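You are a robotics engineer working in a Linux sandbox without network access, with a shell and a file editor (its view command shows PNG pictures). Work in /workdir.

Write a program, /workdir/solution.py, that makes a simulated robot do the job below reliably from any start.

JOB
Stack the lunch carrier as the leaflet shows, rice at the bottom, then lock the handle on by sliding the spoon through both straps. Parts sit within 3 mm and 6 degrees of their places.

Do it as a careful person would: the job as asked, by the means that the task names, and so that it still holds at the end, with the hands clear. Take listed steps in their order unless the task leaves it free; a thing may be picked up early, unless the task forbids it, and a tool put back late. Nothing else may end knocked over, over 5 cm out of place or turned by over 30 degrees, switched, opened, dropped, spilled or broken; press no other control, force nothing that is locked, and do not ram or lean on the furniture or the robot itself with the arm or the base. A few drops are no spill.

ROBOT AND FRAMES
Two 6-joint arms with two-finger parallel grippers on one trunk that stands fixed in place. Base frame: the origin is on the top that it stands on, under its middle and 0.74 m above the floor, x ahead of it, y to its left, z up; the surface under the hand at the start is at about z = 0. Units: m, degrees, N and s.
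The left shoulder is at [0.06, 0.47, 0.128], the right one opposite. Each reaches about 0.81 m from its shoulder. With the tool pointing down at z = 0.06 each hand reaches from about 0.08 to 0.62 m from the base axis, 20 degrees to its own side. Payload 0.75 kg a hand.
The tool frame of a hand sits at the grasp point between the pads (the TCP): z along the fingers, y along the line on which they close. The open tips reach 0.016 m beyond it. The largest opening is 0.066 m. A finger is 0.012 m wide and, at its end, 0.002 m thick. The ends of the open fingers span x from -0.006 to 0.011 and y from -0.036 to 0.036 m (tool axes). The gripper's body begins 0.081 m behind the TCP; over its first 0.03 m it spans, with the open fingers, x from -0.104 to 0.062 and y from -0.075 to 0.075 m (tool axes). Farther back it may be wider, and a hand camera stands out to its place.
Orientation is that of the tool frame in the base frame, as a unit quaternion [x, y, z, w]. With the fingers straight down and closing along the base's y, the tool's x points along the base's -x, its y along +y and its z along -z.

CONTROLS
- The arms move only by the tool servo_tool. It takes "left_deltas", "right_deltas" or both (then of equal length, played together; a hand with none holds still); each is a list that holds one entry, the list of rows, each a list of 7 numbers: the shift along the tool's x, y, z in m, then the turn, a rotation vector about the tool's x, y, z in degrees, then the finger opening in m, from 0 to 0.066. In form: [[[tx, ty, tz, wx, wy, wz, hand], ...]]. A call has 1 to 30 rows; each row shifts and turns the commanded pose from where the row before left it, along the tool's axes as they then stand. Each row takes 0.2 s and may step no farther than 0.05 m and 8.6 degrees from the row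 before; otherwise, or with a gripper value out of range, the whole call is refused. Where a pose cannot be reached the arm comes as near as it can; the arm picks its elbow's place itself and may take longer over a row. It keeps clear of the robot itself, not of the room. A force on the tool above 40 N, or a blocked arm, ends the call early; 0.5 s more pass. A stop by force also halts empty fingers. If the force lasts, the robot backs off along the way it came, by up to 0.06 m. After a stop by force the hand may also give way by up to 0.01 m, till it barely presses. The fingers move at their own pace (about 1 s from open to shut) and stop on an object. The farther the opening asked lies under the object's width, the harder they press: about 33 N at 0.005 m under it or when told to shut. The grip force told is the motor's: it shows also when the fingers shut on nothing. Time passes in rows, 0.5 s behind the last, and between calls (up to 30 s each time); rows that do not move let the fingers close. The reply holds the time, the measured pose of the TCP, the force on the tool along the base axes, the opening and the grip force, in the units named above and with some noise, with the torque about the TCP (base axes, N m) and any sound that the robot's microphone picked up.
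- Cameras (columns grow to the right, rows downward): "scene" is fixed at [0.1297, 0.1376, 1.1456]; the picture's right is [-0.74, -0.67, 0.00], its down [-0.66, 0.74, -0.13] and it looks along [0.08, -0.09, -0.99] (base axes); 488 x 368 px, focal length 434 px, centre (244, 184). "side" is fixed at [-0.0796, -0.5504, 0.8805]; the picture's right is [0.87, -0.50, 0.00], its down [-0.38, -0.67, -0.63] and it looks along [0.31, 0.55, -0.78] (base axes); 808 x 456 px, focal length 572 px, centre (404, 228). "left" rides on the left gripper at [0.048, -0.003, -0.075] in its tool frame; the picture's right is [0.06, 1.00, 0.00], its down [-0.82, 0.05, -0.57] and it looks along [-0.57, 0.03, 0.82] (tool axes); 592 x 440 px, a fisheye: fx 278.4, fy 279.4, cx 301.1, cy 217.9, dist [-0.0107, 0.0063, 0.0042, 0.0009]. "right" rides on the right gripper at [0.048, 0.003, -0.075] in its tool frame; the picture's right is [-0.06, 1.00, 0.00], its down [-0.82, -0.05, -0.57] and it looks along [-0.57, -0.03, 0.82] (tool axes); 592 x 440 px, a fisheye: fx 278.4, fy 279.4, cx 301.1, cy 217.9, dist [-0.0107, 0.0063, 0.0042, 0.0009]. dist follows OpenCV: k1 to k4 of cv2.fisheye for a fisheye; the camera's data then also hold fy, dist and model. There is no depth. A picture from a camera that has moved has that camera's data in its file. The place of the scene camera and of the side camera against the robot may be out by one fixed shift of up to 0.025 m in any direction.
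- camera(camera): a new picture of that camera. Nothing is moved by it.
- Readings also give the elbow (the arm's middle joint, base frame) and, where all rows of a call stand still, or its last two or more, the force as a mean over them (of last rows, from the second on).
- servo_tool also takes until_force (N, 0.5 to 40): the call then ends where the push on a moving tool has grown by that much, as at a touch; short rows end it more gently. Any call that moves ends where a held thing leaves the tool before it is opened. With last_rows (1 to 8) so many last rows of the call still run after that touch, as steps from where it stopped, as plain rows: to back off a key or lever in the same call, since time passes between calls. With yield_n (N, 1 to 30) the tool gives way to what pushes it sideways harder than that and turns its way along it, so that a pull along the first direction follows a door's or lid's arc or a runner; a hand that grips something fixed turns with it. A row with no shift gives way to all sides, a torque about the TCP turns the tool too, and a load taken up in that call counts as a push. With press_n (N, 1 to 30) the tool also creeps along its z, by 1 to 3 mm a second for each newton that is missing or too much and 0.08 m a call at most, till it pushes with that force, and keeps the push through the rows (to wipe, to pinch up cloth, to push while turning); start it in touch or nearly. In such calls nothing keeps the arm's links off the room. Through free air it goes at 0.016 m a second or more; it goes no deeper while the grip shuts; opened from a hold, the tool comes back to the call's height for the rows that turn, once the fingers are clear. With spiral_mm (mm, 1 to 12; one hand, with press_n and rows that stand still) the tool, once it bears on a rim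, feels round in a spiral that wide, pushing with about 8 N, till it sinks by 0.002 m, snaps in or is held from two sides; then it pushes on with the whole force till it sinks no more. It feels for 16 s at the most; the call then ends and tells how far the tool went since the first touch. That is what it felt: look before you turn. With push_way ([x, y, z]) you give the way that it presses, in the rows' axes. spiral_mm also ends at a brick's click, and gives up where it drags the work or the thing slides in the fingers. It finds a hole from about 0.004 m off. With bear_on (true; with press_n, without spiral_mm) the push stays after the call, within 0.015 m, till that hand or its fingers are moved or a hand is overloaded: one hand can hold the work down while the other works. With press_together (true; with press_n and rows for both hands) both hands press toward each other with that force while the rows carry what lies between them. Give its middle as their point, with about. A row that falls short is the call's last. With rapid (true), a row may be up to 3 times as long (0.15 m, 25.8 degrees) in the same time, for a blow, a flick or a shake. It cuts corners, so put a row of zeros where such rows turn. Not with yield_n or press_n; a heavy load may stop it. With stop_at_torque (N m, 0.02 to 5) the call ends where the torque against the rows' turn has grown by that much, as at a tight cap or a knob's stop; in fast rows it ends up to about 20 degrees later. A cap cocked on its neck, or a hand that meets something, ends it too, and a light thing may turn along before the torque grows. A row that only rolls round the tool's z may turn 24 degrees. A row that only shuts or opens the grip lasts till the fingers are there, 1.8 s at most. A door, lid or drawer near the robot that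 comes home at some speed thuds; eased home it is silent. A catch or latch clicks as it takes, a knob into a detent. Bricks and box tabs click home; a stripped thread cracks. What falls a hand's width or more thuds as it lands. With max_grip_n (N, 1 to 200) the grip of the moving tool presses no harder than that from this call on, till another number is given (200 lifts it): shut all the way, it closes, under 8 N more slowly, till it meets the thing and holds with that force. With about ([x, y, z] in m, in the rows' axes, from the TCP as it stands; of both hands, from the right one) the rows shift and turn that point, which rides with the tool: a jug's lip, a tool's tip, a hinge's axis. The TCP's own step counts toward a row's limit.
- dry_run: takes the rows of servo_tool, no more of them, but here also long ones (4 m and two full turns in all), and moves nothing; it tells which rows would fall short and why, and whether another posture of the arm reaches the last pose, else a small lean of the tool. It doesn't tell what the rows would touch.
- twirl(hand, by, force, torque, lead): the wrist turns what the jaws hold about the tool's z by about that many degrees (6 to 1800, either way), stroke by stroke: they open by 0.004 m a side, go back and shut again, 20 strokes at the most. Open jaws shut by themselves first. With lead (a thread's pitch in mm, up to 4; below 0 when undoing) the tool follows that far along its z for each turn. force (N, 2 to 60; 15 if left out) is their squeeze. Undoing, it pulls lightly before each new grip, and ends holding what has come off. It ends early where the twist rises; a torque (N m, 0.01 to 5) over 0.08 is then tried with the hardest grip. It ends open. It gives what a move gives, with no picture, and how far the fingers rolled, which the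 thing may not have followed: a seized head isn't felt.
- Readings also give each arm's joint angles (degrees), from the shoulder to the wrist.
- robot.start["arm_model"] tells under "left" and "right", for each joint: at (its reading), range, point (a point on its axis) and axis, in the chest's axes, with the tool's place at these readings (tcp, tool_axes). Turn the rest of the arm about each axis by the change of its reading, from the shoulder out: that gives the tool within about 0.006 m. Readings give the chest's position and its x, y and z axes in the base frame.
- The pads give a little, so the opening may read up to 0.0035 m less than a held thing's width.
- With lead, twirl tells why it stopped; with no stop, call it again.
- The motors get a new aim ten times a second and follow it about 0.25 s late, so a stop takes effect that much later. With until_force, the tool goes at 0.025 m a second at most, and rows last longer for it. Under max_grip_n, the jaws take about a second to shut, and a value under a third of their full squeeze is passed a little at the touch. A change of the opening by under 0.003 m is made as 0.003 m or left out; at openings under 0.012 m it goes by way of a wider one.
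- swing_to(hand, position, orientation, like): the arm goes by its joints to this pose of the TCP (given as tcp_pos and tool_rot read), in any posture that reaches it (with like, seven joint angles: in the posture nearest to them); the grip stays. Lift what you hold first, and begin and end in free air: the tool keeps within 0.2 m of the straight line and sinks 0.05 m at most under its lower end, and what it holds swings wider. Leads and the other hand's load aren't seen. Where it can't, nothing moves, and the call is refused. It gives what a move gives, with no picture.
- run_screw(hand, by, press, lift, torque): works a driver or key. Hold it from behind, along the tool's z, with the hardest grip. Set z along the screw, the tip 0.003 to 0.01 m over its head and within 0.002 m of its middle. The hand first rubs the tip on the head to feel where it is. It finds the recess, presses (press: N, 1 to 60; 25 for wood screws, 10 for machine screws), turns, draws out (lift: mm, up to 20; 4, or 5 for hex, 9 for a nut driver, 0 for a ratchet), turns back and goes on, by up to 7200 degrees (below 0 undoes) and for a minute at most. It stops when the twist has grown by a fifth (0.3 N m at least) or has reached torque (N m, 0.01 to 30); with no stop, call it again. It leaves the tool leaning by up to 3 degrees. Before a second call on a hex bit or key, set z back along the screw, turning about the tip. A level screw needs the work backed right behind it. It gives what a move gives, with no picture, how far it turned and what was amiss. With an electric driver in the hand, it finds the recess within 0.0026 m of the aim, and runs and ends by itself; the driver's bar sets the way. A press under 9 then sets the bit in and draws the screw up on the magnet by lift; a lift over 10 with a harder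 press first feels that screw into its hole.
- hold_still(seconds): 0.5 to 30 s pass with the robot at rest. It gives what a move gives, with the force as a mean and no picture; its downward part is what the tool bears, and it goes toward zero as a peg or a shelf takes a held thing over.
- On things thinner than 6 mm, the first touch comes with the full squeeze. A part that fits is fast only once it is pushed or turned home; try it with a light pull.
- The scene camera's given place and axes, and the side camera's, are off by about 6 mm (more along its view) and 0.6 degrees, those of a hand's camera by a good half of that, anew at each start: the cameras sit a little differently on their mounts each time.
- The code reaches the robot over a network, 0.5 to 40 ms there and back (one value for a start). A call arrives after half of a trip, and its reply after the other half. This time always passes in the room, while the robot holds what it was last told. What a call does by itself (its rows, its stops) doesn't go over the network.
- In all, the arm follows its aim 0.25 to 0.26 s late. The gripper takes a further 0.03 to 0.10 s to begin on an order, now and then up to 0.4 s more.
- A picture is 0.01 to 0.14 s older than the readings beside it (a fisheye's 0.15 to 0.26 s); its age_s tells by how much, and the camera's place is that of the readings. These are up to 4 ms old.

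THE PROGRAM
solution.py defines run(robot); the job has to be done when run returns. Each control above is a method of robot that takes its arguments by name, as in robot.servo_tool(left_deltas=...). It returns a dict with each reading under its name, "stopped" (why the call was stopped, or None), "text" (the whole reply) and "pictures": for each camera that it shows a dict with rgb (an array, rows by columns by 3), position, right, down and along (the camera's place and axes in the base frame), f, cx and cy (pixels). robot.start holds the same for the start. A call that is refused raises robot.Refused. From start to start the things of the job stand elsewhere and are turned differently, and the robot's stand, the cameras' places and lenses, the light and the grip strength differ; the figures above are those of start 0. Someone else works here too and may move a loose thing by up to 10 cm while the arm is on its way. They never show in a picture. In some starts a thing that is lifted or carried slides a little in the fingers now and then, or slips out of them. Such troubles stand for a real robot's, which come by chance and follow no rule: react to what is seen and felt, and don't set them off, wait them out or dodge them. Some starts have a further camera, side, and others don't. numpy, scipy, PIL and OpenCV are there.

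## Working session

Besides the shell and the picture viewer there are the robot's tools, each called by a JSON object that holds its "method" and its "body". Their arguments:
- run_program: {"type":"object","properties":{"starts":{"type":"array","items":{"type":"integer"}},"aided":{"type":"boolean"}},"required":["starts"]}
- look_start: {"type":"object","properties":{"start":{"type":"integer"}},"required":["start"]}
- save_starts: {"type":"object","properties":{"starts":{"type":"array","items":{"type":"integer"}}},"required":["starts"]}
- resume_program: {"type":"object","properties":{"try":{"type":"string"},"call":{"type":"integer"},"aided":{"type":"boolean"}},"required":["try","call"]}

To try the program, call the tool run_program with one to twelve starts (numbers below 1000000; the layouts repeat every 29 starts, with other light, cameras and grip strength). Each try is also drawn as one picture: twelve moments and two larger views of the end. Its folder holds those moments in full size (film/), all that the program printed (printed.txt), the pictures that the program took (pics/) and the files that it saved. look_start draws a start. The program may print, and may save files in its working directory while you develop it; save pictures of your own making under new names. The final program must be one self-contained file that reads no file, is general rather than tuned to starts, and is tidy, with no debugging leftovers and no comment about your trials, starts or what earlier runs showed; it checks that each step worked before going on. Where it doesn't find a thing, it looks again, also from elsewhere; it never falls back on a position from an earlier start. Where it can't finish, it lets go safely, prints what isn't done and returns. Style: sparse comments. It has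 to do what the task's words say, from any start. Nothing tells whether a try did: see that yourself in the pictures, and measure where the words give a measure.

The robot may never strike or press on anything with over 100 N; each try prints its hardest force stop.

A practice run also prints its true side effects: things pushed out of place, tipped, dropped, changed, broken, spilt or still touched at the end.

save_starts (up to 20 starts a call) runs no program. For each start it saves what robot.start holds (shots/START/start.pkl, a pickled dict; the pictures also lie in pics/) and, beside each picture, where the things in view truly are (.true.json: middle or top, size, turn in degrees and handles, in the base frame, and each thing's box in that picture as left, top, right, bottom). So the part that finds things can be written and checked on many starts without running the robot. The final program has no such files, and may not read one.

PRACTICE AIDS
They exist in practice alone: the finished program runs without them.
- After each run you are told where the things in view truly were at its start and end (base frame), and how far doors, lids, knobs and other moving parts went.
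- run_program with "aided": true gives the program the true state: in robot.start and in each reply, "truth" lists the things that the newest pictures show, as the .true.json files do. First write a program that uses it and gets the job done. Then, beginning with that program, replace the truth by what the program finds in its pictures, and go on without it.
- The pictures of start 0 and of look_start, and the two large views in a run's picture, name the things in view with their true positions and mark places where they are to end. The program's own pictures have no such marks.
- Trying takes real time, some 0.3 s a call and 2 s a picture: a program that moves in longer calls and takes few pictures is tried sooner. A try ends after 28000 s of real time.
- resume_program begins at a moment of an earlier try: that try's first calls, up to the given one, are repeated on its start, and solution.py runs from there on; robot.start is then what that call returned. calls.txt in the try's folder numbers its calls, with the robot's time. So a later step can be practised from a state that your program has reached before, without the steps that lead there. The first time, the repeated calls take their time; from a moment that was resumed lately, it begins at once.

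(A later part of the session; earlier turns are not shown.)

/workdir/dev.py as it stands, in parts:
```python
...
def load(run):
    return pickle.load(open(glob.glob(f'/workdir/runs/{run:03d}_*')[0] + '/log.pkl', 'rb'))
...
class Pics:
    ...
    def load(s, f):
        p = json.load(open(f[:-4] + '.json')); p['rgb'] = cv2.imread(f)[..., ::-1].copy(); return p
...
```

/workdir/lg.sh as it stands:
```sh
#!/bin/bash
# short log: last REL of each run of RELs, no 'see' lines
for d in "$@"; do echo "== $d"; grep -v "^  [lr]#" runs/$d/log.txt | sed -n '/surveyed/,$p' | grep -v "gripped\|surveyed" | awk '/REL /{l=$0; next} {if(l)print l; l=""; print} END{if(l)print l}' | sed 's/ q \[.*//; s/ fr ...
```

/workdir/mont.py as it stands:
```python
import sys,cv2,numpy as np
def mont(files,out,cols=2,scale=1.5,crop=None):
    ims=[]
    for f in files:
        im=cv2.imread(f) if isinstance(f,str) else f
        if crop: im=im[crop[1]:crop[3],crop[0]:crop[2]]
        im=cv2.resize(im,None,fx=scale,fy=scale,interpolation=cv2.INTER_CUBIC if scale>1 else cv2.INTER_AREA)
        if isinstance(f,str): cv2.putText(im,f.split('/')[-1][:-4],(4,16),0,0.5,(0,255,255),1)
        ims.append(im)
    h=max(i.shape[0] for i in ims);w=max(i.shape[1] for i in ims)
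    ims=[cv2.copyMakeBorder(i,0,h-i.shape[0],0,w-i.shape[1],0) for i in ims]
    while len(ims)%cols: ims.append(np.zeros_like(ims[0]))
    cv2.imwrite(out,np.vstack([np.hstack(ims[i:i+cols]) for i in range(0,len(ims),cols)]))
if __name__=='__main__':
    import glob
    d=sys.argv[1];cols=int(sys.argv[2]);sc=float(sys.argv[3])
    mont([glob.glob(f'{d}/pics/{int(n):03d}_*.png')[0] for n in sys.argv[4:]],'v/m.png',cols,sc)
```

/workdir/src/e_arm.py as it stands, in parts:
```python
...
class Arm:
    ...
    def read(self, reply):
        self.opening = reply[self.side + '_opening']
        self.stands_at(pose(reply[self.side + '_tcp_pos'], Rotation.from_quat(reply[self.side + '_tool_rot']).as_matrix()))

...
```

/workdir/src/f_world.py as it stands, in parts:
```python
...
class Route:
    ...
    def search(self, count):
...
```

{"method": "run_program", "body": {"starts": [1,2,3,4,5,7], "aided": true}}

```text
start 1: the program ran to its end; ended at 703 s after 434 calls; force stops 0; side effects: none; picture: runs/014_start1/film.png
truly, at the start (base frame, m): carrier frame middle [0.296, 0.074, 0.124], turned 157.0 degrees; rice tier middle [0.355, 0.255, 0.031], turned -165.0 degrees; sambar tier middle [0.23, -0.107, 0.031], turned -89.0 degrees; kootu tier middle [0.243, 0.488, 0.031], turned 79.0 degrees; beans tier middle [0.189, 0.288, 0.028], turned 175.0 degrees; beetroot tier middle [0.472, 0.495, 0.031], turned 99.0 degrees; carrier lid middle [0.26, -0.338, 0.02], turned -12.0 degrees; carrier handle middle [0.385, -0.115, 0.037], turned -90.0 degrees; locking spoon middle [0.453, -0.223, 0.019], turned -90.0 degrees; draining board middle [0.345, -0.185, 0.01], turned -90.0 degrees; lunch carrier leaflet middle [0.62, 0.086, 0.133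], turned -94.0 degrees; draining board middle [0.345, 0.345, 0.004], turned -90.0 degrees
truly, at the end (base frame, m): carrier frame middle [0.285, 0.041, 0.124], turned 66.0 degrees; rice tier middle [0.285, 0.04, 0.027], turned -113.0 degrees; sambar tier middle [0.286, 0.04, 0.067], turned -113.0 degrees; kootu tier middle [0.286, 0.04, 0.107], turned -114.0 degrees; beans tier middle [0.285, 0.04, 0.147], turned 66.0 degrees; beetroot tier middle [0.284, 0.04, 0.187], turned 67.0 degrees; carrier lid middle [0.285, 0.04, 0.216], turned -110.0 degrees; carrier handle middle [0.287, 0.039, 0.258], turned -113.0 degrees; locking spoon middle [0.277, 0.021, 0.231], turned -114.0 degrees; draining board middle [0.345, 0.345, 0.004], turned -90.0 degrees; draining board middle [0.345, -0.185, 0.01], turned -90.0 degrees; lunch carrier leaflet middle [0.62, 0.086, 0.133], turned -94.0 degrees
the beans is not where it was
the carrier is stacked and locked

start 2: the program ran to its end; ended at 828 s after 485 calls; force stops 0; side effects: none; picture: runs/014_start2/film.png
truly, at the start (base frame, m): carrier frame middle [0.283, 0.072, 0.124], turned 172.0 degrees; rice tier middle [0.438, 0.265, 0.031], turned 130.0 degrees; sambar tier middle [0.231, -0.116, 0.031], turned 155.0 degrees; kootu tier middle [0.269, 0.443, 0.031], turned 14.0 degrees; beans tier middle [0.228, 0.24, 0.031], turned 41.0 degrees; beetroot tier middle [0.467, 0.451, 0.031], turned 49.0 degrees; carrier lid middle [0.316, -0.344, 0.02], turned -31.0 degrees; carrier handle middle [0.374, -0.117, 0.037], turned -84.0 degrees; locking spoon middle [0.452, -0.218, 0.019], turned -84.0 degrees; draining board middle [0.341, -0.191, 0.01], turned -84.0 degrees; lunch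 carrier leaflet middle [0.63, 0.08, 0.133], turned -90.0 degrees; draining board middle [0.345, 0.345, 0.004], turned -90.0 degrees
truly, at the end (base frame, m): carrier frame middle [0.281, 0.041, 0.124], turned -113.0 degrees; rice tier middle [0.282, 0.04, 0.027], turned -114.0 degrees; sambar tier middle [0.281, 0.039, 0.067], turned -113.0 degrees; kootu tier middle [0.281, 0.039, 0.107], turned -114.0 degrees; beans tier middle [0.281, 0.039, 0.147], turned -113.0 degrees; beetroot tier middle [0.281, 0.04, 0.187], turned -113.0 degrees; carrier lid middle [0.282, 0.04, 0.216], turned -82.0 degrees; carrier handle middle [0.283, 0.039, 0.257], turned -113.0 degrees; locking spoon middle [0.272, 0.02, 0.23], turned -113.0 degrees; draining board middle [0.345, 0.345, 0.004], turned -90.0 degrees; draining board middle [0.341, -0.191, 0.01], turned -84.0 degrees; lunch carrier leaflet middle [0.63, 0.08, 0.133], turned -90.0 degrees
the left arm stopped in row 6 (left hand): the held thing left the tool; the commanded pose is now the measured one
the carrier is stacked and locked

start 3: the program ran to its end; ended at 675 s after 420 calls; force stops 0; side effects: none; picture: runs/014_start3/film.png
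truly, at the start (base frame, m): carrier frame middle [0.363, 0.096, 0.124], turned 17.0 degrees; rice tier middle [0.431, 0.297, 0.031], turned -21.0 degrees; sambar tier middle [0.229, -0.087, 0.031], turned 71.0 degrees; kootu tier middle [0.258, 0.46, 0.031], turned 83.0 degrees; beans tier middle [0.212, 0.302, 0.031], turned -6.0 degrees; beetroot tier middle [0.431, 0.506, 0.031], turned -179.0 degrees; carrier lid middle [0.338, -0.346, 0.019], turned -74.0 degrees; carrier handle middle [0.385, -0.115, 0.037], turned -90.0 degrees; locking spoon middle [0.453, -0.223, 0.019], turned -90.0 degrees; draining board middle [0.345, -0.185, 0.01], turned -90.0 degrees; lunch carrier leaflet middle [0.63, 0.039, 0.133], turned -92.0 degrees; draining board middle [0.345, 0.368, 0.004], turned -97.0 degrees
truly, at the end (base frame, m): carrier frame middle [0.279, 0.046, 0.124], turned 68.0 degrees; rice tier middle [0.28, 0.045, 0.027], turned 67.0 degrees; sambar tier middle [0.279, 0.046, 0.067], turned 68.0 degrees; kootu tier middle [0.279, 0.046, 0.107], turned -112.0 degrees; beans tier middle [0.279, 0.046, 0.147], turned -112.0 degrees; beetroot tier middle [0.28, 0.045, 0.187], turned 68.0 degrees; carrier lid middle [0.28, 0.046, 0.216], turned 99.0 degrees; carrier handle middle [0.279, 0.046, 0.258], turned -112.0 degrees; locking spoon middle [0.27, 0.024, 0.231], turned -112.0 degrees; draining board middle [0.345, 0.368, 0.004], turned -97.0 degrees; draining board middle [0.345, -0.185, 0.01], turned -90.0 degrees; draining board middle [0.35, -0.38, -0.176], turned -90.0 degrees; lunch carrier leaflet middle [0.63, 0.039, 0.133], turned -92.0 degrees
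the carrier is stacked and locked

start 4: the program ran to its end; ended at 785 s after 461 calls; force stops 0; side effects: none; picture: runs/014_start4/film.png
truly, at the start (base frame, m): carrier frame middle [0.31, 0.08, 0.124], turned -90.0 degrees; rice tier middle [0.434, 0.255, 0.031], turned 81.0 degrees; sambar tier middle [0.207, -0.084, 0.03], turned -35.0 degrees; kootu tier middle [0.223, 0.485, 0.031], turned -108.0 degrees; beans tier middle [0.278, 0.294, 0.031], turned -99.0 degrees; beetroot tier middle [0.438, 0.469, 0.031], turned 107.0 degrees; carrier lid middle [0.314, -0.297, 0.02], turned 35.0 degrees; carrier handle middle [0.385, -0.115, 0.037], turned -90.0 degrees; locking spoon middle [0.453, -0.223, 0.019], turned -90.0 degrees; lunch carrier leaflet middle [0.627, 0.074, 0.133], turned -93.0 degrees; draining board middle [0.345, -0.185, 0.01], turned -90.0 degrees; draining board middle [0.332, 0.354, 0.004], turned -90.0 degrees
truly, at the end (base frame, m): carrier frame middle [0.278, 0.038, 0.124], turned -111.0 degrees; rice tier middle [0.278, 0.037, 0.027], turned -111.0 degrees; sambar tier middle [0.279, 0.036, 0.067], turned -111.0 degrees; kootu tier middle [0.278, 0.037, 0.107], turned 71.0 degrees; beans tier middle [0.278, 0.037, 0.147], turned 70.0 degrees; beetroot tier middle [0.279, 0.037, 0.187], turned -111.0 degrees; carrier lid middle [0.278, 0.037, 0.216], turned -17.0 degrees; carrier handle middle [0.279, 0.038, 0.258], turned -111.0 degrees; locking spoon middle [0.271, 0.017, 0.231], turned -111.0 degrees; draining board middle [0.332, 0.354, 0.004], turned -90.0 degrees; draining board middle [0.345, -0.185, 0.01], turned -90.0 degrees; lunch carrier leaflet middle [0.627, 0.074, 0.133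], turned -93.0 degrees
the left arm has no free way
the right arm stopped in row 7 (right hand): the held thing left the tool; the commanded pose is now the measured one
the carrier is stacked and locked

start 5: the program ran to its end; ended at 734 s after 444 calls; force stops 0; side effects: none; picture: runs/014_start5/film.png
truly, at the start (base frame, m): carrier frame middle [0.31, 0.08, 0.124], turned -90.0 degrees; rice tier middle [0.449, 0.181, 0.029], turned 174.0 degrees; sambar tier middle [0.273, -0.105, 0.031], turned -90.0 degrees; kootu tier middle [0.23, 0.513, 0.029], turned 109.0 degrees; beans tier middle [0.267, 0.235, 0.031], turned -75.0 degrees; beetroot tier middle [0.489, 0.478, 0.029], turned -161.0 degrees; carrier lid middle [0.248, -0.265, 0.02], turned -152.0 degrees; carrier handle middle [0.385, -0.115, 0.037], turned -90.0 degrees; locking spoon middle [0.453, -0.222, 0.019], turned -90.0 degrees; draining board middle [0.345, -0.185, 0.01], turned -90.0 degrees; draining board middle [0.345, 0.345, 0.004], turned -90.0 degrees; lunch carrier leaflet middle [0.641, 0.077, 0.133], turned -90.0 degrees
truly, at the end (base frame, m): carrier frame middle [0.285, 0.041, 0.124], turned -114.0 degrees; rice tier middle [0.285, 0.04, 0.027], turned -114.0 degrees; sambar tier middle [0.286, 0.039, 0.067], turned 66.0 degrees; kootu tier middle [0.286, 0.04, 0.107], turned -114.0 degrees; beans tier middle [0.285, 0.04, 0.147], turned 66.0 degrees; beetroot tier middle [0.286, 0.041, 0.187], turned -114.0 degrees; carrier lid middle [0.285, 0.041, 0.216], turned -10.0 degrees; carrier handle middle [0.285, 0.041, 0.258], turned -114.0 degrees; locking spoon middle [0.276, 0.02, 0.231], turned -113.0 degrees; draining board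 middle [0.345, 0.345, 0.004], turned -90.0 degrees; draining board middle [0.345, -0.185, 0.01], turned -90.0 degrees; draining board middle [0.35, -0.38, -0.176], turned -90.0 degrees; lunch carrier leaflet middle [0.641, 0.077, 0.133], turned -90.0 degrees
the carrier is stacked and locked

start 7: the program ran to its end; ended at 744 s after 422 calls; force stops 0; side effects: none; picture: runs/014_start7/film.png
truly, at the start (base frame, m): carrier frame middle [0.273, 0.081, 0.124], turned 169.0 degrees; rice tier middle [0.433, 0.205, 0.031], turned -77.0 degrees; sambar tier middle [0.229, -0.119, 0.031], turned 93.0 degrees; kootu tier middle [0.273, 0.425, 0.031], turned -90.0 degrees; beans tier middle [0.196, 0.245, 0.029], turned -46.0 degrees; beetroot tier middle [0.426, 0.499, 0.031], turned 150.0 degrees; carrier lid middle [0.332, -0.298, 0.02], turned 145.0 degrees; carrier handle middle [0.372, -0.115, 0.037], turned -85.0 degrees; locking spoon middle [0.449, -0.217, 0.019], turned -85.0 degrees; draining board middle [0.338, -0.188, 0.01], turned -85.0 degrees; draining board middle [0.345, 0.345, 0.004], turned -90.0 degrees; lunch carrier leaflet middle [0.633, 0.1, 0.133], turned -89.0 degrees
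truly, at the end (base frame, m): carrier frame middle [0.284, 0.044, 0.124], turned -114.0 degrees; rice tier middle [0.285, 0.043, 0.027], turned -114.0 degrees; sambar tier middle [0.285, 0.042, 0.067], turned 66.0 degrees; kootu tier middle [0.285, 0.043, 0.107], turned 66.0 degrees; beans tier middle [0.284, 0.044, 0.147], turned -114.0 degrees; beetroot tier middle [0.285, 0.043, 0.187], turned 66.0 degrees; carrier lid middle [0.286, 0.043, 0.216], turned -133.0 degrees; carrier handle middle [0.286, 0.042, 0.258], turned -114.0 degrees; locking spoon middle [0.276, 0.023, 0.231], turned -114.0 degrees; draining board middle [0.345, 0.345, 0.004], turned -90.0 degrees; draining board middle [0.338, -0.188, 0.01], turned -85.0 degrees; lunch carrier leaflet middle [0.633, 0.1, 0.133], turned -89.0 degrees
the left arm has no free way
the carrier is stacked and locked
```

```bash
cd /workdir && ./lg.sh 014_start1 014_start2 014_start4 014_start7 | grep -v "REL" ; ./lg.sh 014_start{1,2,3,4,5,7} | grep "REL \(handle\|spoon\)"
```

```text
== 014_start1
[23 69s] take frame left
[42 102s] take rice left
[83 171s] take sambar left
[139 254s] take kootu left
[189 333s] take beans left
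[195 342s] TROUBLE the beans is not where it was
[206 359s] search beans [0.74,0.74,0.21]
[207 363s] take beans left
[244 422s] take beetroot left
[278 486s] take lid right
[321 552s] take handle right
[364 615s] take spoon right
[434 703s] end real 1062 cpu 112
== 014_start2
[24 72s] take frame left
[44 108s] take rice left
[88 188s] take sambar right
[109 227s] take sambar left
[125 258s] STOP stopped in row 6 (left hand): the held thing left the tool; the commanded pose is now the measured one
[125 258s] TROUBLE the left arm stopped in row 6 (left hand): the held thing left the tool; the commanded pose is now the measured one
[137 281s] search sambar [0.72,0.72,0.5]
[138 290s] take sambar left
[180 363s] take kootu left
[228 450s] take beans left
[284 532s] take beetroot left
[338 617s] take lid right
[376 678s] take handle right
[415 740s] take spoon right
[485 828s] end real 1186 cpu 125
== 014_start4
[24 71s] take frame left
[46 118s] take rice left
[46 118s] TROUBLE the left arm has no free way
[56 145s] search rice [0.73,0.73,0.19]
[57 151s] take rice left
[101 229s] take sambar right
[110 246s] STOP stopped in row 7 (right hand): the held thing left the tool; the commanded pose is now the measured one
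[110 246s] TROUBLE the right arm stopped in row 7 (right hand): the held thing left the tool; the commanded pose is now the measured one
[123 265s] search sambar [0.61,0.58,0.29]
[124 273s] take sambar left
[173 365s] take kootu left
[228 447s] take beans left
[278 524s] take beetroot left
[316 590s] take lid right
[353 642s] take handle right
[392 699s] take spoon right
[461 784s] end real 1162 cpu 139
== 014_start7
[23 74s] take frame left
[42 112s] take rice left
[42 112s] TROUBLE the left arm has no free way
[52 134s] search rice [0.59,0.59,0.37]
[53 140s] take rice left
[94 211s] take sambar right
[114 251s] take sambar left
[158 328s] take kootu left
[196 397s] take beans left
[242 481s] take beetroot left
[286 549s] take lid right
[315 600s] take handle right
[350 657s] take spoon right
[422 744s] end real 1114 cpu 124
[363 610s] REL handle est [-0.5,0.5,257.8] y-0.1 t0.3 true [-0.9,-0.4,258.0] y1 t0
[432 698s] REL spoon est [-21.9,-0.6,231.4] y0.1 t1.4 true [-21.5,-0.8,231.0] y0 t3
[414 734s] REL handle est [0.8,2.7,257.7] y-0.2 t5.6 true [1.6,3.9,257.0] y0 t4
[483 822s] REL spoon est [23.2,-0.4,230.7] y0.2 t1.7 true [22.8,-0.1,230.0] y0 t3
[331 566s] REL handle est [-0.0,0.2,258.3] y-0.0 t0.1 true [0.0,0.0,258.0] y0 t0
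[418 669s] REL spoon est [-24.3,0.2,232.0] y0.3 t0.1 true [-23.8,0.1,231.0] y0 t0
[391 694s] REL handle est [0.3,0.1,258.6] y-0.1 t0.1 true [0.4,-0.9,258.0] y0 t0
[459 779s] REL spoon est [-22.7,-0.1,231.9] y-0.1 t0.1 true [-22.1,-1.0,231.0] y0 t0
[362 632s] REL handle est [-0.5,0.4,258.2] y-0.3 t0.2 true [0.0,0.0,258.0] y0 t0
[442 728s] REL spoon est [-23.5,0.0,231.0] y0.3 t0.6 true [-22.8,-0.3,231.0] y1 t0
[349 651s] REL handle est [0.2,-0.5,258.2] y-0.0 t0.3 true [0.0,-0.0,258.0] y0 t0
[420 740s] REL spoon est [23.0,0.3,231.8] y0.0 t1.7 true [22.4,1.2,231.0] y0 t3
```

```bash
cd /workdir && for s in 1 2 4 7; do echo == $s; grep -B6 -A14 "TROUBLE" runs/014_start$s/log.txt | grep -v REL | cut -c1-130; done
```

```text
== 1
  l#186 kootu s0.68 e329 u1 d1.5/0.3
  r#187 kootu s0.50 e208 u1 d0.6/0.3
[189 333s] take beans left q [-75.  -8. 137.  26.  49. -93.]
  l#192 beans s0.65 e357 u2 d1.2/0.7
  l#195 beans s0.07 e369 u2 d0.9/0.2
[195 342s] TROUBLE the beans is not where it was
  l#200 frame s0.60 e425 u7 d2.5/0.1
  l#200 kootu s0.57 e248 u2 d1.0/0.4
[206 359s] search beans [0.74,0.74,0.21]
  l#206 beans s0.81 e185 u0 d0.0/0.1
  l#206 beans s0.84 e155 u1 d1.3/0.1
  l#206 beans s0.80 e179 u1 d1.4/0.4
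[207 363s] take beans left q [-82.  -4. 133.  16.  51. -96.]
  l#209 beans s0.63 e346 u2 d1.0/0.9
  l#212 beans s0.73 e378 u0 d0.4/0.2
[216 376s] gripped 0.0032
  l#218 beans s0.72 e383 u0 d1.6/2.3
  r#220 frame s0.47 e404 u1 d0.7/0.3
  r#220 kootu s0.56 e216 u2 d0.6/0.4
  l#224 beans s0.62 e383 u1 d0.6/0.5
== 2
  l#116 sambar s0.70 e361 u1 d0.5/0.3
[119 246s] gripped 0.0034
  l#121 sambar s0.71 e334 u0 d1.9/0.7
  r#124 frame s0.55 e548 u6 d2.4/0.3
  r#124 rice s0.58 e234 u1 d0.4/0.4
[125 258s] STOP stopped in row 6 (left hand): the held thing left the tool; the commanded pose is now the measured one
[125 258s] TROUBLE the left arm stopped in row 6 (left hand): the held thing left the tool; the commanded pose is now the measured
  l#131 frame s0.56 e494 u9 d2.6/0.4
  l#131 rice s0.65 e221 u3 d1.3/0.3
[137 281s] search sambar [0.72,0.72,0.5]
  l#137 sambar s0.84 e156 u0 d1.6/0.3
  l#137 sambar s0.78 e235 u1 d1.5/0.2
  l#137 sambar s0.78 e146 u0 d0.5/0.1
[138 290s] take sambar left q [-80.  32.  78.  -1.  71. -60.]
  l#141 sambar s0.73 e344 u2 d1.1/0.5
  l#144 sambar s0.76 e369 u1 d0.6/0.2
[148 309s] gripped 0.0031
  l#150 sambar s0.77 e331 u0 d1.6/1.5
  r#152 frame s0.56 e474 u2 d1.3/0.2
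  r#152 rice s0.63 e195 u3 d1.0/0.2
  l#156 sambar s0.70 e333 u1 d0.4/0.3
== 4
  l#28 frame s0.59 e347 u4 d2.8/0.3
  l#31 frame s0.63 e389 u2 d1.2/0.2
[35 95s] gripped 0.0026
  l#43 frame s0.62 e353 u2 d1.7/0.4
  l#45 frame s0.59 e548 u3 d2.3/0.4
[46 118s] take rice left q [-28.  32.  76.   3.  78.  60.]
[46 118s] TROUBLE the left arm has no free way
  l#50 frame s0.59 e668 u5 d1.6/0.5
[56 145s] search rice [0.73,0.73,0.19]
  l#56 rice s0.75 e282 u0 d0.1/0.1
  l#56 rice s0.72 e248 u1 d0.2/0.6
  l#56 rice s0.73 e259 u0 d0.8/0.5
[57 151s] take rice left q [-26.  29.  80.  -5.  71.  76.]
  l#59 rice s0.69 e334 u2 d1.4/0.3
  l#62 rice s0.62 e321 u3 d0.8/0.7
[67 164s] gripped 0.0034
  l#69 rice s0.62 e257 u0 d2.2/1.1
  r#71 frame s0.57 e632 u4 d2.4/0.4
  l#76 rice s0.68 e257 u0 d0.3/0.2
  r#76 frame s0.59 e632 u0 d0.2/0.1
  r#76 rice s0.50 e28 u2 d1.2/0.6
--
[101 229s] take sambar right q [ 77.   8. 116. -10.  55. -61.]
  r#103 sambar s0.71 e339 u4 d2.8/0.3
  r#106 sambar s0.72 e382 u1 d0.5/0.2
[109 244s] gripped 0.0034
[110 246s] STOP stopped in row 7 (right hand): the held thing left the tool; the commanded pose is now the measured one
[110 246s] TROUBLE the right arm stopped in row 7 (right hand): the held thing left the tool; the commanded pose is now the measur
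  l#116 frame s0.61 e487 u3 d1.9/0.4
  l#116 rice s0.56 e202 u1 d0.8/0.2
[123 265s] search sambar [0.61,0.58,0.29]
  r#123 sambar s0.65 e273 u2 d3.4/3.8
  r#123 sambar s0.72 e259 u1 d1.2/0.4
  r#123 sambar s0.77 e242 u1 d0.9/0.2
[124 273s] take sambar left q [-84.  49.  49.  11.  76. 146.]
  l#127 sambar s0.70 e327 u1 d1.3/0.4
  l#130 sambar s0.66 e330 u1 d0.7/0.4
[137 297s] gripped 0.0031
  l#139 sambar s0.70 e303 u1 d3.0/2.7
  r#141 frame s0.50 e375 u4 d1.4/0.3
  r#141 rice s0.49 e184 u2 d1.0/0.0
  l#146 sambar s0.72 e308 u5 d5.6/6.5 JUMP
== 7
  l#25 frame s0.55 e411 u6 d1.9/0.4
  l#28 frame s0.56 e452 u1 d0.3/0.2
[31 89s] gripped 0.0027
  l#39 frame s0.60 e409 u1 d2.5/0.7
  l#41 frame s0.60 e447 u2 d1.9/0.3
[42 112s] take rice left q [ -42.   19.   99.    4.   61. -142.]
[42 112s] TROUBLE the left arm has no free way
  l#46 frame s0.65 e617 u1 d1.1/0.3
[52 134s] search rice [0.59,0.59,0.37]
  l#52 rice s0.63 e271 u0 d1.2/0.6
  l#52 rice s0.66 e285 u1 d1.2/0.5
  l#52 rice s0.65 e284 u0 d0.6/0.1
[53 140s] take rice left q [ -42.   19.   99.    4.   62. -142.]
  l#55 rice s0.72 e326 u3 d0.9/0.6
  l#58 rice s0.75 e350 u1 d0.4/0.3
[61 152s] gripped 0.0034
  l#63 rice s0.67 e326 u0 d0.8/1.0
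  r#65 frame s0.52 e510 u6 d3.7/0.8
  l#68 rice s0.68 e327 u0 d0.3/0.2
  r#68 frame s0.55 e512 u2 d0.8/0.1
  r#68 rice s0.58 e150 u1 d1.4/0.3
```

```bash
cd /workdir && ls runs/014_start2/pics | tail -12; ls runs/014_start3/pics | tail -6; cat show.py | head -30; for s in 1 7; do sed -n '/take spoon/,$p' runs/014_start$s/log.txt | grep "REL\|l#.*handle" | awk '/handle/{h=$3" "$5" "$6; next}{print substr($0,1,110), h}' | cut -c1-150; done
```

```text
520_left.json
520_left.png
522_right.json
522_right.png
523_left.json
523_left.png
526_right.json
526_right.png
527_left.json
527_left.png
529_left.json
529_left.png
456_right.json
456_right.png
457_left.json
457_left.png
459_left.json
459_left.png
import sys,pickle,cv2
from mont import mont
L=pickle.load(open(sys.argv[1]+'/log.pkl','rb'))
ims=[]
for t in sys.argv[4:]:
    for l in L:
        if l['tag']==t:
            im=l['pic']['rgb'][:,:,::-1].copy(); cv2.putText(im,t,(2,12),0,.45,(0,255,255)); ims.append(im)
mont(ims,'v/m.png',int(sys.argv[2]),float(sys.argv[3]))
[381 646s] REL spoon est [-201.4,0.7,242.3] y-0.2 t1.3 true [-201.0,-0.8,240.0] y0 t4 frame t0 err[-4.0,-1.0] s0.47 u0 d0.3/0.1
[384 650s] REL spoon est [-180.5,-0.3,241.3] y0.3 t0.8 true [-180.9,-1.7,239.0] y1 t5 frame t0 err[-4.0,-1.0] s0.49 u0 d0.2/0.1
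[387 653s] REL spoon est [-166.4,-1.7,242.2] y-0.3 t0.6 true [-167.1,-3.3,239.0] y1 t6 frame t0 err[-4.0,-1.0] s0.49 u0 d0.2/0.1
[390 655s] REL spoon est [-167.5,0.8,240.7] y0.0 t1.4 true [-168.3,-0.5,239.0] y1 t7 frame t0 err[-4.0,-1.0] s0.48 u0 d0.2/0.1
[393 657s] REL spoon est [-166.6,0.9,238.5] y0.1 t1.0 true [-167.0,-1.0,236.0] y1 t7 frame t0 err[-4.0,-1.0] s0.44 u11 d1.4/0.3
[396 659s] REL spoon est [-166.8,0.7,234.9] y0.5 t1.7 true [-167.9,-1.4,235.0] y1 t6 frame t0 err[-4.0,-1.0] s0.46 u8 d1.1/0.3
[399 661s] REL spoon est [-166.5,0.1,234.8] y-0.1 t1.5 true [-166.6,-1.9,234.0] y0 t6 frame t0 err[-4.0,-1.0] s0.47 u5 d0.9/0.3
[402 664s] REL spoon est [-152.1,-0.7,233.1] y-0.0 t0.6 true [-152.3,-2.1,233.0] y0 t6 frame t0 err[-4.0,-1.0] s0.47 u4 d0.7/0.3
[405 669s] REL spoon est [-101.0,-0.5,233.7] y-0.2 t0.5 true [-101.2,-1.3,233.0] y0 t6 frame t0 err[-4.0,-1.0] s0.47 u3 d0.6/0.3
[408 675s] REL spoon est [-49.5,0.1,233.6] y-0.0 t0.7 true [-49.2,-0.0,233.0] y1 t6 frame t0 err[-4.0,-1.0] s0.47 u3 d0.6/0.2
[411 678s] REL spoon est [-31.6,-0.2,233.8] y0.0 t0.1 true [-30.1,-1.3,233.0] y1 t5 frame t0 err[-4.0,-1.0] s0.47 u3 d0.6/0.2
[415 681s] REL spoon est [-33.2,-0.7,232.9] y-0.1 t0.2 true [-33.2,-1.6,232.0] y1 t5 frame t0 err[-4.0,-1.0] s0.52 u4 d0.8/0.2
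[418 684s] REL spoon est [-21.0,-0.3,232.3] y0.0 t0.5 true [-20.2,-1.3,232.0] y0 t5 frame t0 err[-4.0,-1.0] s0.44 u5 d0.8/0.3
[423 688s] REL spoon est [-22.3,0.7,232.4] y0.1 t0.2 true [-21.5,-0.8,232.0] y0 t5 frame t0 err[-4.0,-1.0] s0.44 u3 d0.6/0.2
[426 689s] REL spoon est [-22.3,0.6,231.6] y0.1 t0.4 true [-21.5,-0.8,232.0] y1 t5 frame t0 err[-4.0,-1.0] s0.45 u3 d0.5/0.2
[430 693s] REL spoon est [-22.0,-0.5,231.5] y0.1 t0.9 true [-21.5,-0.8,231.0] y0 t3 frame t0 err[-4.0,-1.0] s0.45 u3 d0.5/0.2
[432 698s] REL spoon est [-21.9,-0.6,231.4] y0.1 t1.4 true [-21.5,-0.8,231.0] y0 t3 frame t0 err[-4.0,-1.0] s0.45 u3 d0.5/0.2
[367 687s] REL spoon est [199.5,-0.8,239.6] y0.2 t0.2 true [197.8,-1.7,240.0] y0 t7 frame t0 err[-3.0,-4.0] s0.61 u1 d0.1/0.4
[372 691s] REL spoon est [200.8,-0.4,241.7] y0.1 t0.1 true [199.2,0.0,242.0] y0 t7 frame t0 err[-3.0,-4.0] s0.62 u1 d0.2/0.2
[375 695s] REL spoon est [180.9,2.8,242.5] y-0.7 t0.5 true [179.6,2.2,241.0] y-1 t6 frame t0 err[-4.0,-4.0] s0.61 u1 d0.1/0.2
[379 698s] REL spoon est [180.0,-0.3,241.4] y0.1 t0.4 true [178.6,-0.4,240.0] y0 t6 frame t0 err[-4.0,-4.0] s0.61 u1 d0.2/0.1
[382 700s] REL spoon est [167.6,-0.9,241.3] y0.0 t0.9 true [166.9,-1.2,240.0] y0 t6 frame t0 err[-4.0,-4.0] s0.61 u0 d0.2/0.1
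[385 702s] REL spoon est [166.6,-0.8,237.3] y0.1 t1.1 true [166.0,-1.6,236.0] y0 t6 frame t0 err[-4.0,-4.0] s0.62 u0 d0.2/0.1
[388 704s] REL spoon est [166.5,-1.4,234.9] y0.2 t1.1 true [166.0,-1.6,234.0] y0 t6 frame t0 err[-4.0,-4.0] s0.62 u0 d0.2/0.1
[391 706s] REL spoon est [166.3,-0.6,234.7] y0.2 t1.1 true [165.6,-0.7,234.0] y0 t6 frame t0 err[-4.0,-4.0] s0.62 u0 d0.2/0.1
[394 709s] REL spoon est [152.7,0.7,233.0] y-0.1 t0.8 true [151.8,0.8,232.0] y0 t7 frame t0 err[-4.0,-4.0] s0.37 u7 d0.2/0.7
[397 714s] REL spoon est [99.6,0.6,231.9] y-0.2 t0.8 true [99.4,0.5,232.0] y0 t7 frame t0 err[-4.0,-4.0] s0.37 u7 d0.5/0.6
[402 718s] REL spoon est [100.6,-0.3,232.7] y0.1 t1.0 true [100.7,-0.0,232.0] y0 t7 frame t0 err[-4.0,-4.0] s0.37 u6 d0.5/0.6
[405 724s] REL spoon est [49.8,0.5,233.1] y-0.1 t0.8 true [49.8,1.4,233.0] y0 t8 frame t0 err[-4.0,-4.0] s0.38 u5 d0.4/0.6
[408 727s] REL spoon est [32.8,0.1,232.5] y-0.1 t0.7 true [32.7,0.3,232.0] y0 t8 frame t0 err[-4.0,-4.0] s0.61 u2 d0.4/0.2
[411 730s] REL spoon est [23.9,0.4,232.1] y-0.1 t0.5 true [23.8,0.7,232.0] y0 t8 frame t0 err[-4.0,-4.0] s0.61 u1 d0.3/0.2
[414 731s] REL spoon est [22.2,0.2,231.2] y-0.1 t0.1 true [21.9,-0.1,231.0] y0 t9 frame t0 err[-4.0,-4.0] s0.51 u7 d0.8/0.4
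[418 735s] REL spoon est [23.0,0.4,231.8] y0.1 t1.2 true [22.4,1.2,231.0] y0 t3 frame t0 err[-4.0,-4.0] s0.51 u7 d0.8/0.4
[420 740s] REL spoon est [23.0,0.3,231.8] y0.0 t1.7 true [22.4,1.2,231.0] y0 t3 frame t0 err[-4.0,-4.0] s0.51 u7 d0.8/0.4
```

```bash
cd /workdir && python - <<'E'
import json,glob
for n in (1,7,16):
    for f in sorted(glob.glob(f'shots/{n}/pics/*scene.true.json')):
        j=json.load(open(f))
        for t in (j if isinstance(j,list) else j['things']):
            if 'spoon' in t['name'] or 'handle' in t['name']: print(n,t)
E
for s in 1 2 3 4 5 7; do sed -n '/take spoon/,$p' runs/014_start$s/log.txt | grep "r#.*spoon\|REL\|take\|gripped" | head -7 | cut -c1-120; done
```

```text
1 {'name': 'carrier handle', 'centre': [0.385, -0.115, 0.037], 'size': [0.144, 0.083, 0.058], 'yaw': -90.0, 'tilt': 0, 'foot_top_z': [0.008, 0.066], 'box': [225, 80, 269, 125]}
1 {'name': 'locking spoon', 'centre': [0.453, -0.223, 0.019], 'size': [0.201, 0.03, 0.008], 'yaw': -90.0, 'tilt': 0, 'foot_top_z': [0.015, 0.023], 'box': [230, 40, 275, 84]}
7 {'name': 'carrier handle', 'centre': [0.372, -0.115, 0.037], 'size': [0.144, 0.083, 0.058], 'yaw': -85.0, 'tilt': 0, 'foot_top_z': [0.008, 0.066], 'box': [284, 100, 340, 134]}
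7 {'name': 'locking spoon', 'centre': [0.449, -0.217, 0.019], 'size': [0.201, 0.03, 0.008], 'yaw': -85.0, 'tilt': 0, 'foot_top_z': [0.015, 0.023], 'box': [308, 70, 382, 95]}
16 {'name': 'carrier handle', 'centre': [0.335, -0.065, 0.037], 'size': [0.144, 0.083, 0.058], 'yaw': -90.0, 'tilt': 0, 'foot_top_z': [0.008, 0.066], 'box': [265, 132, 311, 164]}
16 {'name': 'locking spoon', 'centre': [0.403, -0.172, 0.019], 'size': [0.201, 0.03, 0.008], 'yaw': -90.0, 'tilt': 0, 'foot_top_z': [0.015, 0.023], 'box': [280, 102, 337, 130]}
[364 615s] take spoon right q [ 25.  22.  99.  -2.  57. -65.]
  r#368 spoon s0.75 e163 u3 d2.1/1.6
  r#371 spoon s0.73 e192 u4 d1.5/0.8
[374 633s] gripped 0.0281
  r#376 spoon s0.61 e171 u2 d1.9/4.3
  r#381 spoon s0.66 e212 u1 d0.2/1.2
[381 646s] REL spoon est [-201.4,0.7,242.3] y-0.2 t1.3 true [-201.0,-0.8,240.0] y0 t4 frame t0 err[-4.0,-1.0]
[415 740s] take spoon right q [ 22.  23.  96.   4.  60. -71.]
  r#418 spoon s0.74 e159 u2 d1.8/1.4
  r#421 spoon s0.70 e184 u2 d0.8/1.7
[424 756s] gripped 0.0282
  r#426 spoon s0.63 e168 u0 d0.7/1.6
  r#432 spoon s0.69 e167 u1 d0.5/0.6
[432 772s] REL spoon est [200.7,-1.5,238.0] y0.1 t1.0 true [201.0,-2.7,237.0] y0 t4 frame t0 err[-1.0,-2.0]
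[333 574s] take spoon right q [ 23.  23.  96.   1.  62. -68.]
  r#337 spoon s0.68 e161 u4 d3.0/1.8
  r#340 spoon s0.64 e187 u3 d0.9/2.5
[343 592s] gripped 0.0283
  r#345 spoon s0.53 e165 u1 d2.1/4.8
  r#350 spoon s0.65 e167 u2 d0.6/0.8
[350 606s] REL spoon est [-200.7,1.5,240.3] y-0.0 t0.8 true [-199.8,3.4,240.0] y-1 t6 frame t0 err[2.0,2.0]
[392 699s] take spoon right q [ 22.  23.  97.   3.  62. -68.]
  r#395 spoon s0.74 e160 u1 d1.3/1.7
  r#398 spoon s0.73 e188 u2 d0.8/2.1
[402 716s] gripped 0.0283
  r#404 spoon s0.64 e172 u1 d0.3/3.9
  r#409 spoon s0.69 e170 u2 d0.9/0.7
[409 730s] REL spoon est [-199.3,0.4,239.8] y-0.5 t0.5 true [-199.1,-0.4,239.0] y0 t7 frame t0 err[2.0,-0.0]
[363 636s] take spoon right q [ 23.  23.  97.   2.  61. -67.]
  r#366 spoon s0.76 e215 u4 d3.0/0.3
  r#369 spoon s0.73 e197 u1 d0.7/0.5
[372 652s] gripped 0.0281
  r#374 spoon s0.56 e184 u1 d2.8/1.2
  r#379 spoon s0.68 e183 u1 d0.3/0.6
[379 666s] REL spoon est [-199.9,2.2,238.9] y0.1 t0.6 true [-199.2,-0.0,238.0] y0 t2 frame t0 err[-3.0,-2.0]
[350 657s] take spoon right q [ 23.  23.  97.   2.  60. -69.]
  r#354 spoon s0.69 e163 u4 d2.3/1.6
  r#357 spoon s0.65 e187 u2 d0.4/2.7
[360 674s] gripped 0.0283
  r#362 spoon s0.42 e166 u2 d3.5/4.7
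  r#367 spoon s0.63 e162 u1 d0.6/0.2
[367 687s] REL spoon est [199.5,-0.8,239.6] y0.2 t0.2 true [197.8,-1.7,240.0] y0 t7 frame t0 err[-3.0,-4.0]
```

```bash
cd /workdir && python - <<'E'
import cv2,numpy as np
ims=[]
for f in ('014_start7/fit_361','014_start7/fit_362','014_start7/fit_367','014_start7/fit_414'):
    import os
    if os.path.exists(f'runs/{f}.jpg'): print(f)
E
ls runs/014_start7/fit_3[5-9]*; ls runs/014_start7/fit_4*
```

```text
014_start7/fit_362
014_start7/fit_367
014_start7/fit_414
runs/014_start7/fit_354.jpg
runs/014_start7/fit_357.jpg
runs/014_start7/fit_362.jpg
runs/014_start7/fit_364.jpg
runs/014_start7/fit_367.jpg
runs/014_start7/fit_372.jpg
runs/014_start7/fit_375.jpg
runs/014_start7/fit_379.jpg
runs/014_start7/fit_382.jpg
runs/014_start7/fit_385.jpg
runs/014_start7/fit_388.jpg
runs/014_start7/fit_391.jpg
runs/014_start7/fit_394.jpg
runs/014_start7/fit_397.jpg
runs/014_start7/fit_402.jpg
runs/014_start7/fit_405.jpg
runs/014_start7/fit_408.jpg
runs/014_start7/fit_411.jpg
runs/014_start7/fit_414.jpg
runs/014_start7/fit_417.jpg
runs/014_start7/fit_418.jpg
runs/014_start7/fit_420.jpg
```

```bash
cd /workdir && python - <<'E'
import cv2,numpy as np
ims=[cv2.imread(f'runs/014_start7/fit_{n}.jpg') for n in (357,362,367,414)]
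print(ims[0].shape)
ims=[cv2.resize(i,None,fx=.6,fy=.6,interpolation=cv2.INTER_AREA) for i in ims]
cv2.imwrite('v/m.png',np.vstack([np.hstack(ims[:2]),np.hstack(ims[2:])]))
E
```

```text
(880, 1184, 3)
```

View /workdir/v/m.png

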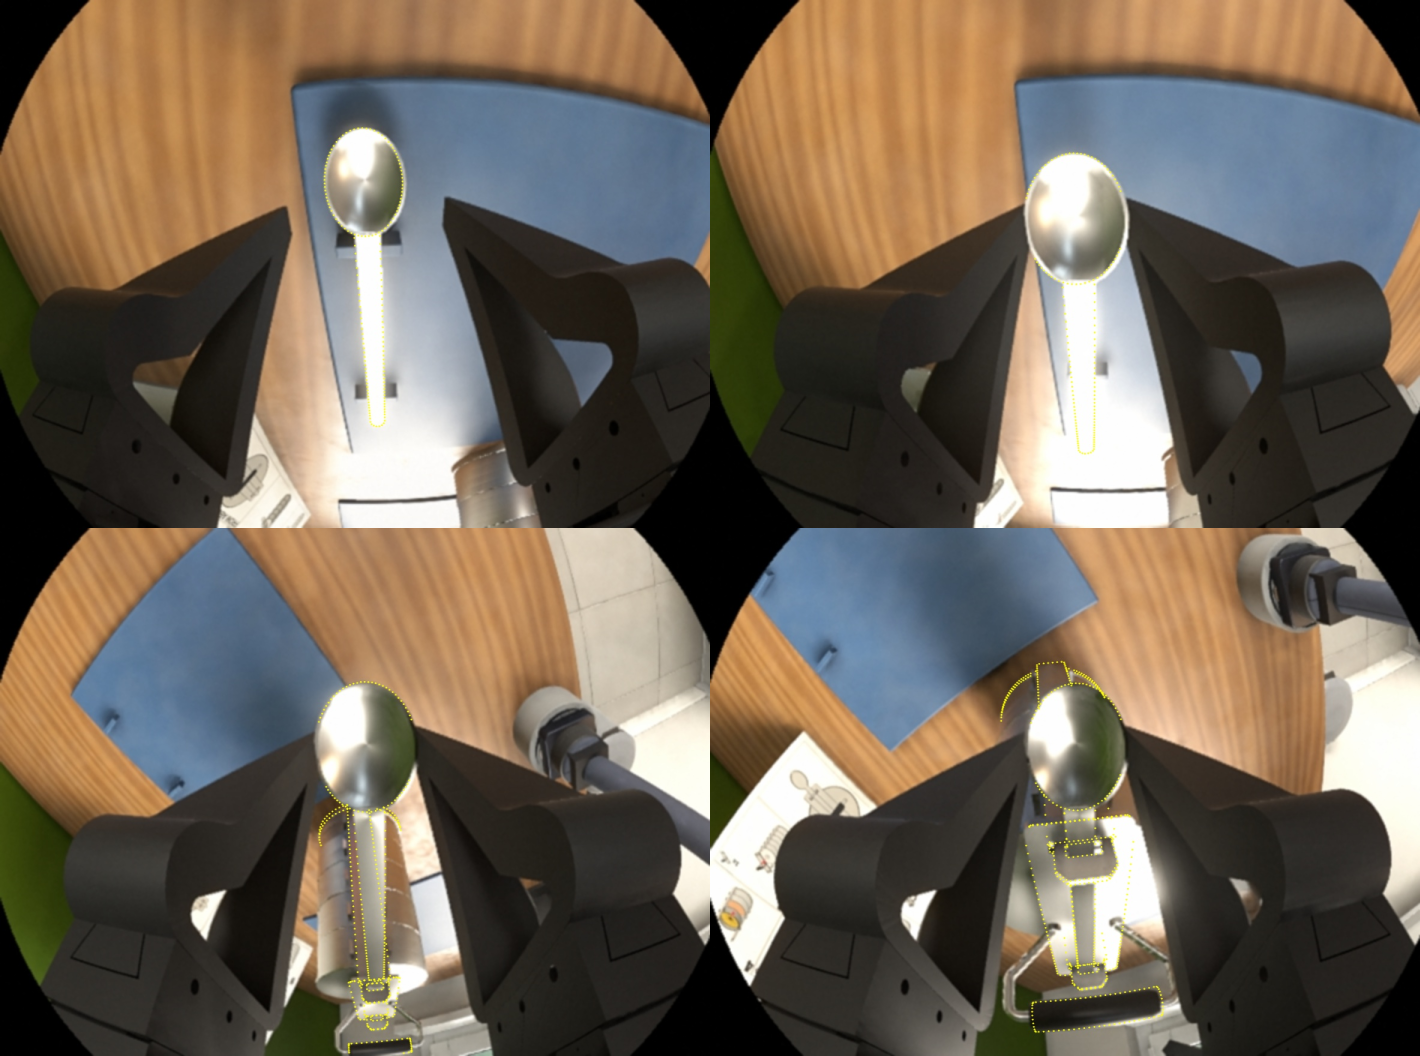

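```bash
cd /workdir && sed -n '/take handle/,/take spoon/p' runs/014_start2/log.txt | grep "REL" | cut -c1-120; python - <<'E'
import cv2,numpy as np,glob
def crop(f,s=4):
    im=cv2.imread(f); return im
a=cv2.imread('runs/014_start2/pics/527_left.png'); b=cv2.imread('runs/014_start3/pics/457_left.png')
cv2.imwrite('v/m.png',cv2.resize(np.hstack([a,b]),None,fx=1.3,fy=1.3,interpolation=cv2.INTER_CUBIC))
E
```

```text
[394 716s] REL handle est [0.3,1.9,286.1] y0.1 t0.2 true [0.7,3.5,285.0] y-1 t0 frame t0 err[-1.0,-2.0]
[401 722s] REL handle est [-0.7,-0.8,286.5] y-0.0 t0.2 true [-0.4,0.9,286.0] y-1 t0 frame t0 err[-1.0,-2.0]
[404 724s] REL handle est [0.6,-0.7,281.1] y-0.1 t0.2 true [0.9,0.4,281.0] y-1 t0 frame t0 err[-1.0,-2.0]
[407 728s] REL handle est [0.5,0.2,266.3] y-0.0 t0.4 true [0.5,1.3,266.0] y0 t1 frame t0 err[-1.0,-2.0]
[410 730s] REL handle est [0.9,0.5,258.3] y-0.2 t0.2 true [1.5,1.7,258.0] y0 t0 frame t0 err[-1.0,-2.0]
[414 734s] REL handle est [0.8,2.7,257.7] y-0.2 t5.6 true [1.6,3.9,257.0] y0 t4 frame t0 err[-1.0,-2.0]
```

View /workdir/v/m.png

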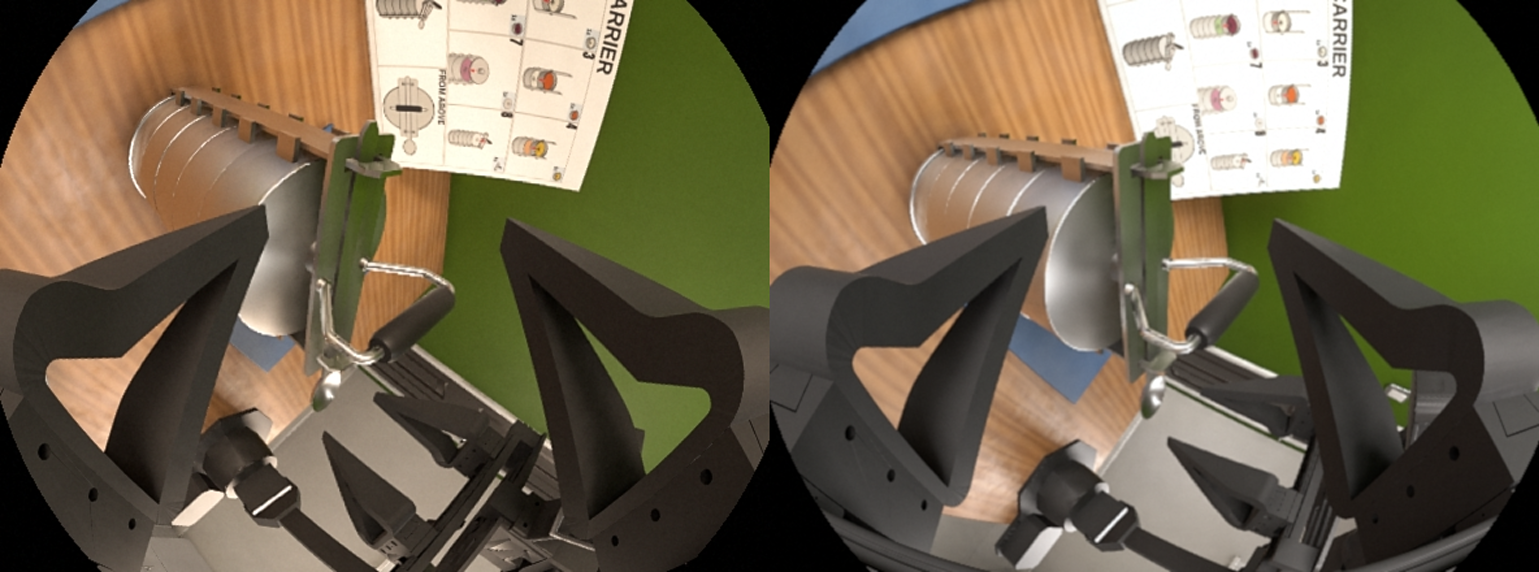

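```bash
cd /workdir && cat > bias.py <<'E'
import sys,re,glob,numpy as np
np.set_printoptions(precision=1,suppress=True,linewidth=200)
tot={}
for d in sys.argv[1:]:
    L=open(f'{d}/log.txt').read().splitlines(); by={}
    for l in L:
        m=re.search(r'REL (\w+) est (\[.*?\]) y(\S+) t(\S+) true (\[.*?\]) y(\S+) t(\S+)',l)
        if m: by.setdefault(m[1] if m[1] in('lid','handle','spoon') else 'tier',[]).append((np.array(eval(m[2])),np.array(eval(m[5])),float(m[4]),float(m[7])))
    if 'spoon' not in by: continue
    s=-np.sign(by['spoon'][0][0][0]); S=np.array([s,s,1]); out=''
    for k,v in by.items():
        e=np.mean([(t-e)*S for e,t,_,_ in v],0); tot.setdefault(k,[]).append(e); out+=f' {k} {e}'
    print(d[5:],out,'spoon tilt',np.median([t for *_,t in by['spoon']]),'handle',by['handle'][-1][3],'end',by['spoon'][-1][3])
for k,v in tot.items(): print(k,np.mean(v,0).round(2).tolist(),np.std(v,0).round(2).tolist())
E
python bias.py runs/013* runs/014* runs/010* runs/009*
```

```text
013_start16  tier [-0.2 -0.9  0.2] lid [ 0.7 -0.4 -0.8] handle [ 0.2 -1.9 -0.1] spoon [ 0.4 -1.1 -0.1] spoon tilt 8.0 handle 0.0 end 0.0
013_start6  tier [-1.   0.3 -0.1] lid [-1.1  0.6 -1.3] handle [-1.   0.7  0. ] spoon [-0.6  0.4 -0.5] spoon tilt 7.5 handle 0.0 end 0.0
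014_start1  tier [-0.1 -0.1  0.2] lid [-0.8 -0.9 -0.9] handle [-0.3 -1.4  0.2] spoon [ 0.1 -1.2 -1. ] spoon tilt 5.0 handle 0.0 end 3.0
014_start2  tier [-0.8 -0.2 -0.2] lid [-0.7 -0.6 -1.1] handle [-0.4 -1.3 -0.5] spoon [-0.3  0.2 -0.5] spoon tilt 4.0 handle 4.0 end 3.0
014_start3  tier [0.2 0.4 0.2] lid [ 0.2  0.7 -1.5] handle [ 0.1 -0.2  0.2] spoon [ 0.1  0.8 -0.2] spoon tilt 8.0 handle 0.0 end 0.0
014_start4  tier [-0.1  0.1  0.1] lid [-0.2  0.5 -1.3] handle [-0.1 -0.7 -0.2] spoon [-0.1 -0.8 -1. ] spoon tilt 5.0 handle 0.0 end 0.0
014_start5  tier [-0.1 -0.2  0.3] lid [-0.4 -0.3 -1.1] handle [ 0.4 -0.6 -0. ] spoon [ 0.2 -1.7 -0.7] spoon tilt 3.0 handle 0.0 end 0.0
014_start7  tier [-0.4 -0.2 -0. ] lid [-0.1 -0.5 -1. ] handle [ 0.2 -0.4  0.2] spoon [ 0.7 -0.  -0.6] spoon tilt 7.0 handle 0.0 end 3.0
010_start13  tier [0.2 0.4 0.4] handle [0.2 0.6 0.4] spoon [ 0.8  1.2 -0.5] spoon tilt 3.0 handle 4.0 end 3.0
010_start22  tier [-0.5  0.9  0.3] lid [-0.6  0.8 -1. ] handle [-0.5 -0.   0.1] spoon [-0.8  0.9 -1. ] spoon tilt 3.0 handle 3.0 end 3.0
009_start0  tier [-0.2 -1.1 -0.2] lid [ 0.2 -0.9 -0.9] handle [ 0.9 -0.5  0.3] spoon [ 1.3 -0.5  0.1] spoon tilt 1.0 handle 0.0 end 4.0
tier [-0.28, -0.07, 0.11] [0.36, 0.56, 0.21]
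lid [-0.29, -0.11, -1.08] [0.52, 0.64, 0.2]
handle [-0.02, -0.52, 0.05] [0.5, 0.76, 0.25]
spoon [0.17, -0.17, -0.55] [0.57, 0.92, 0.34]
```

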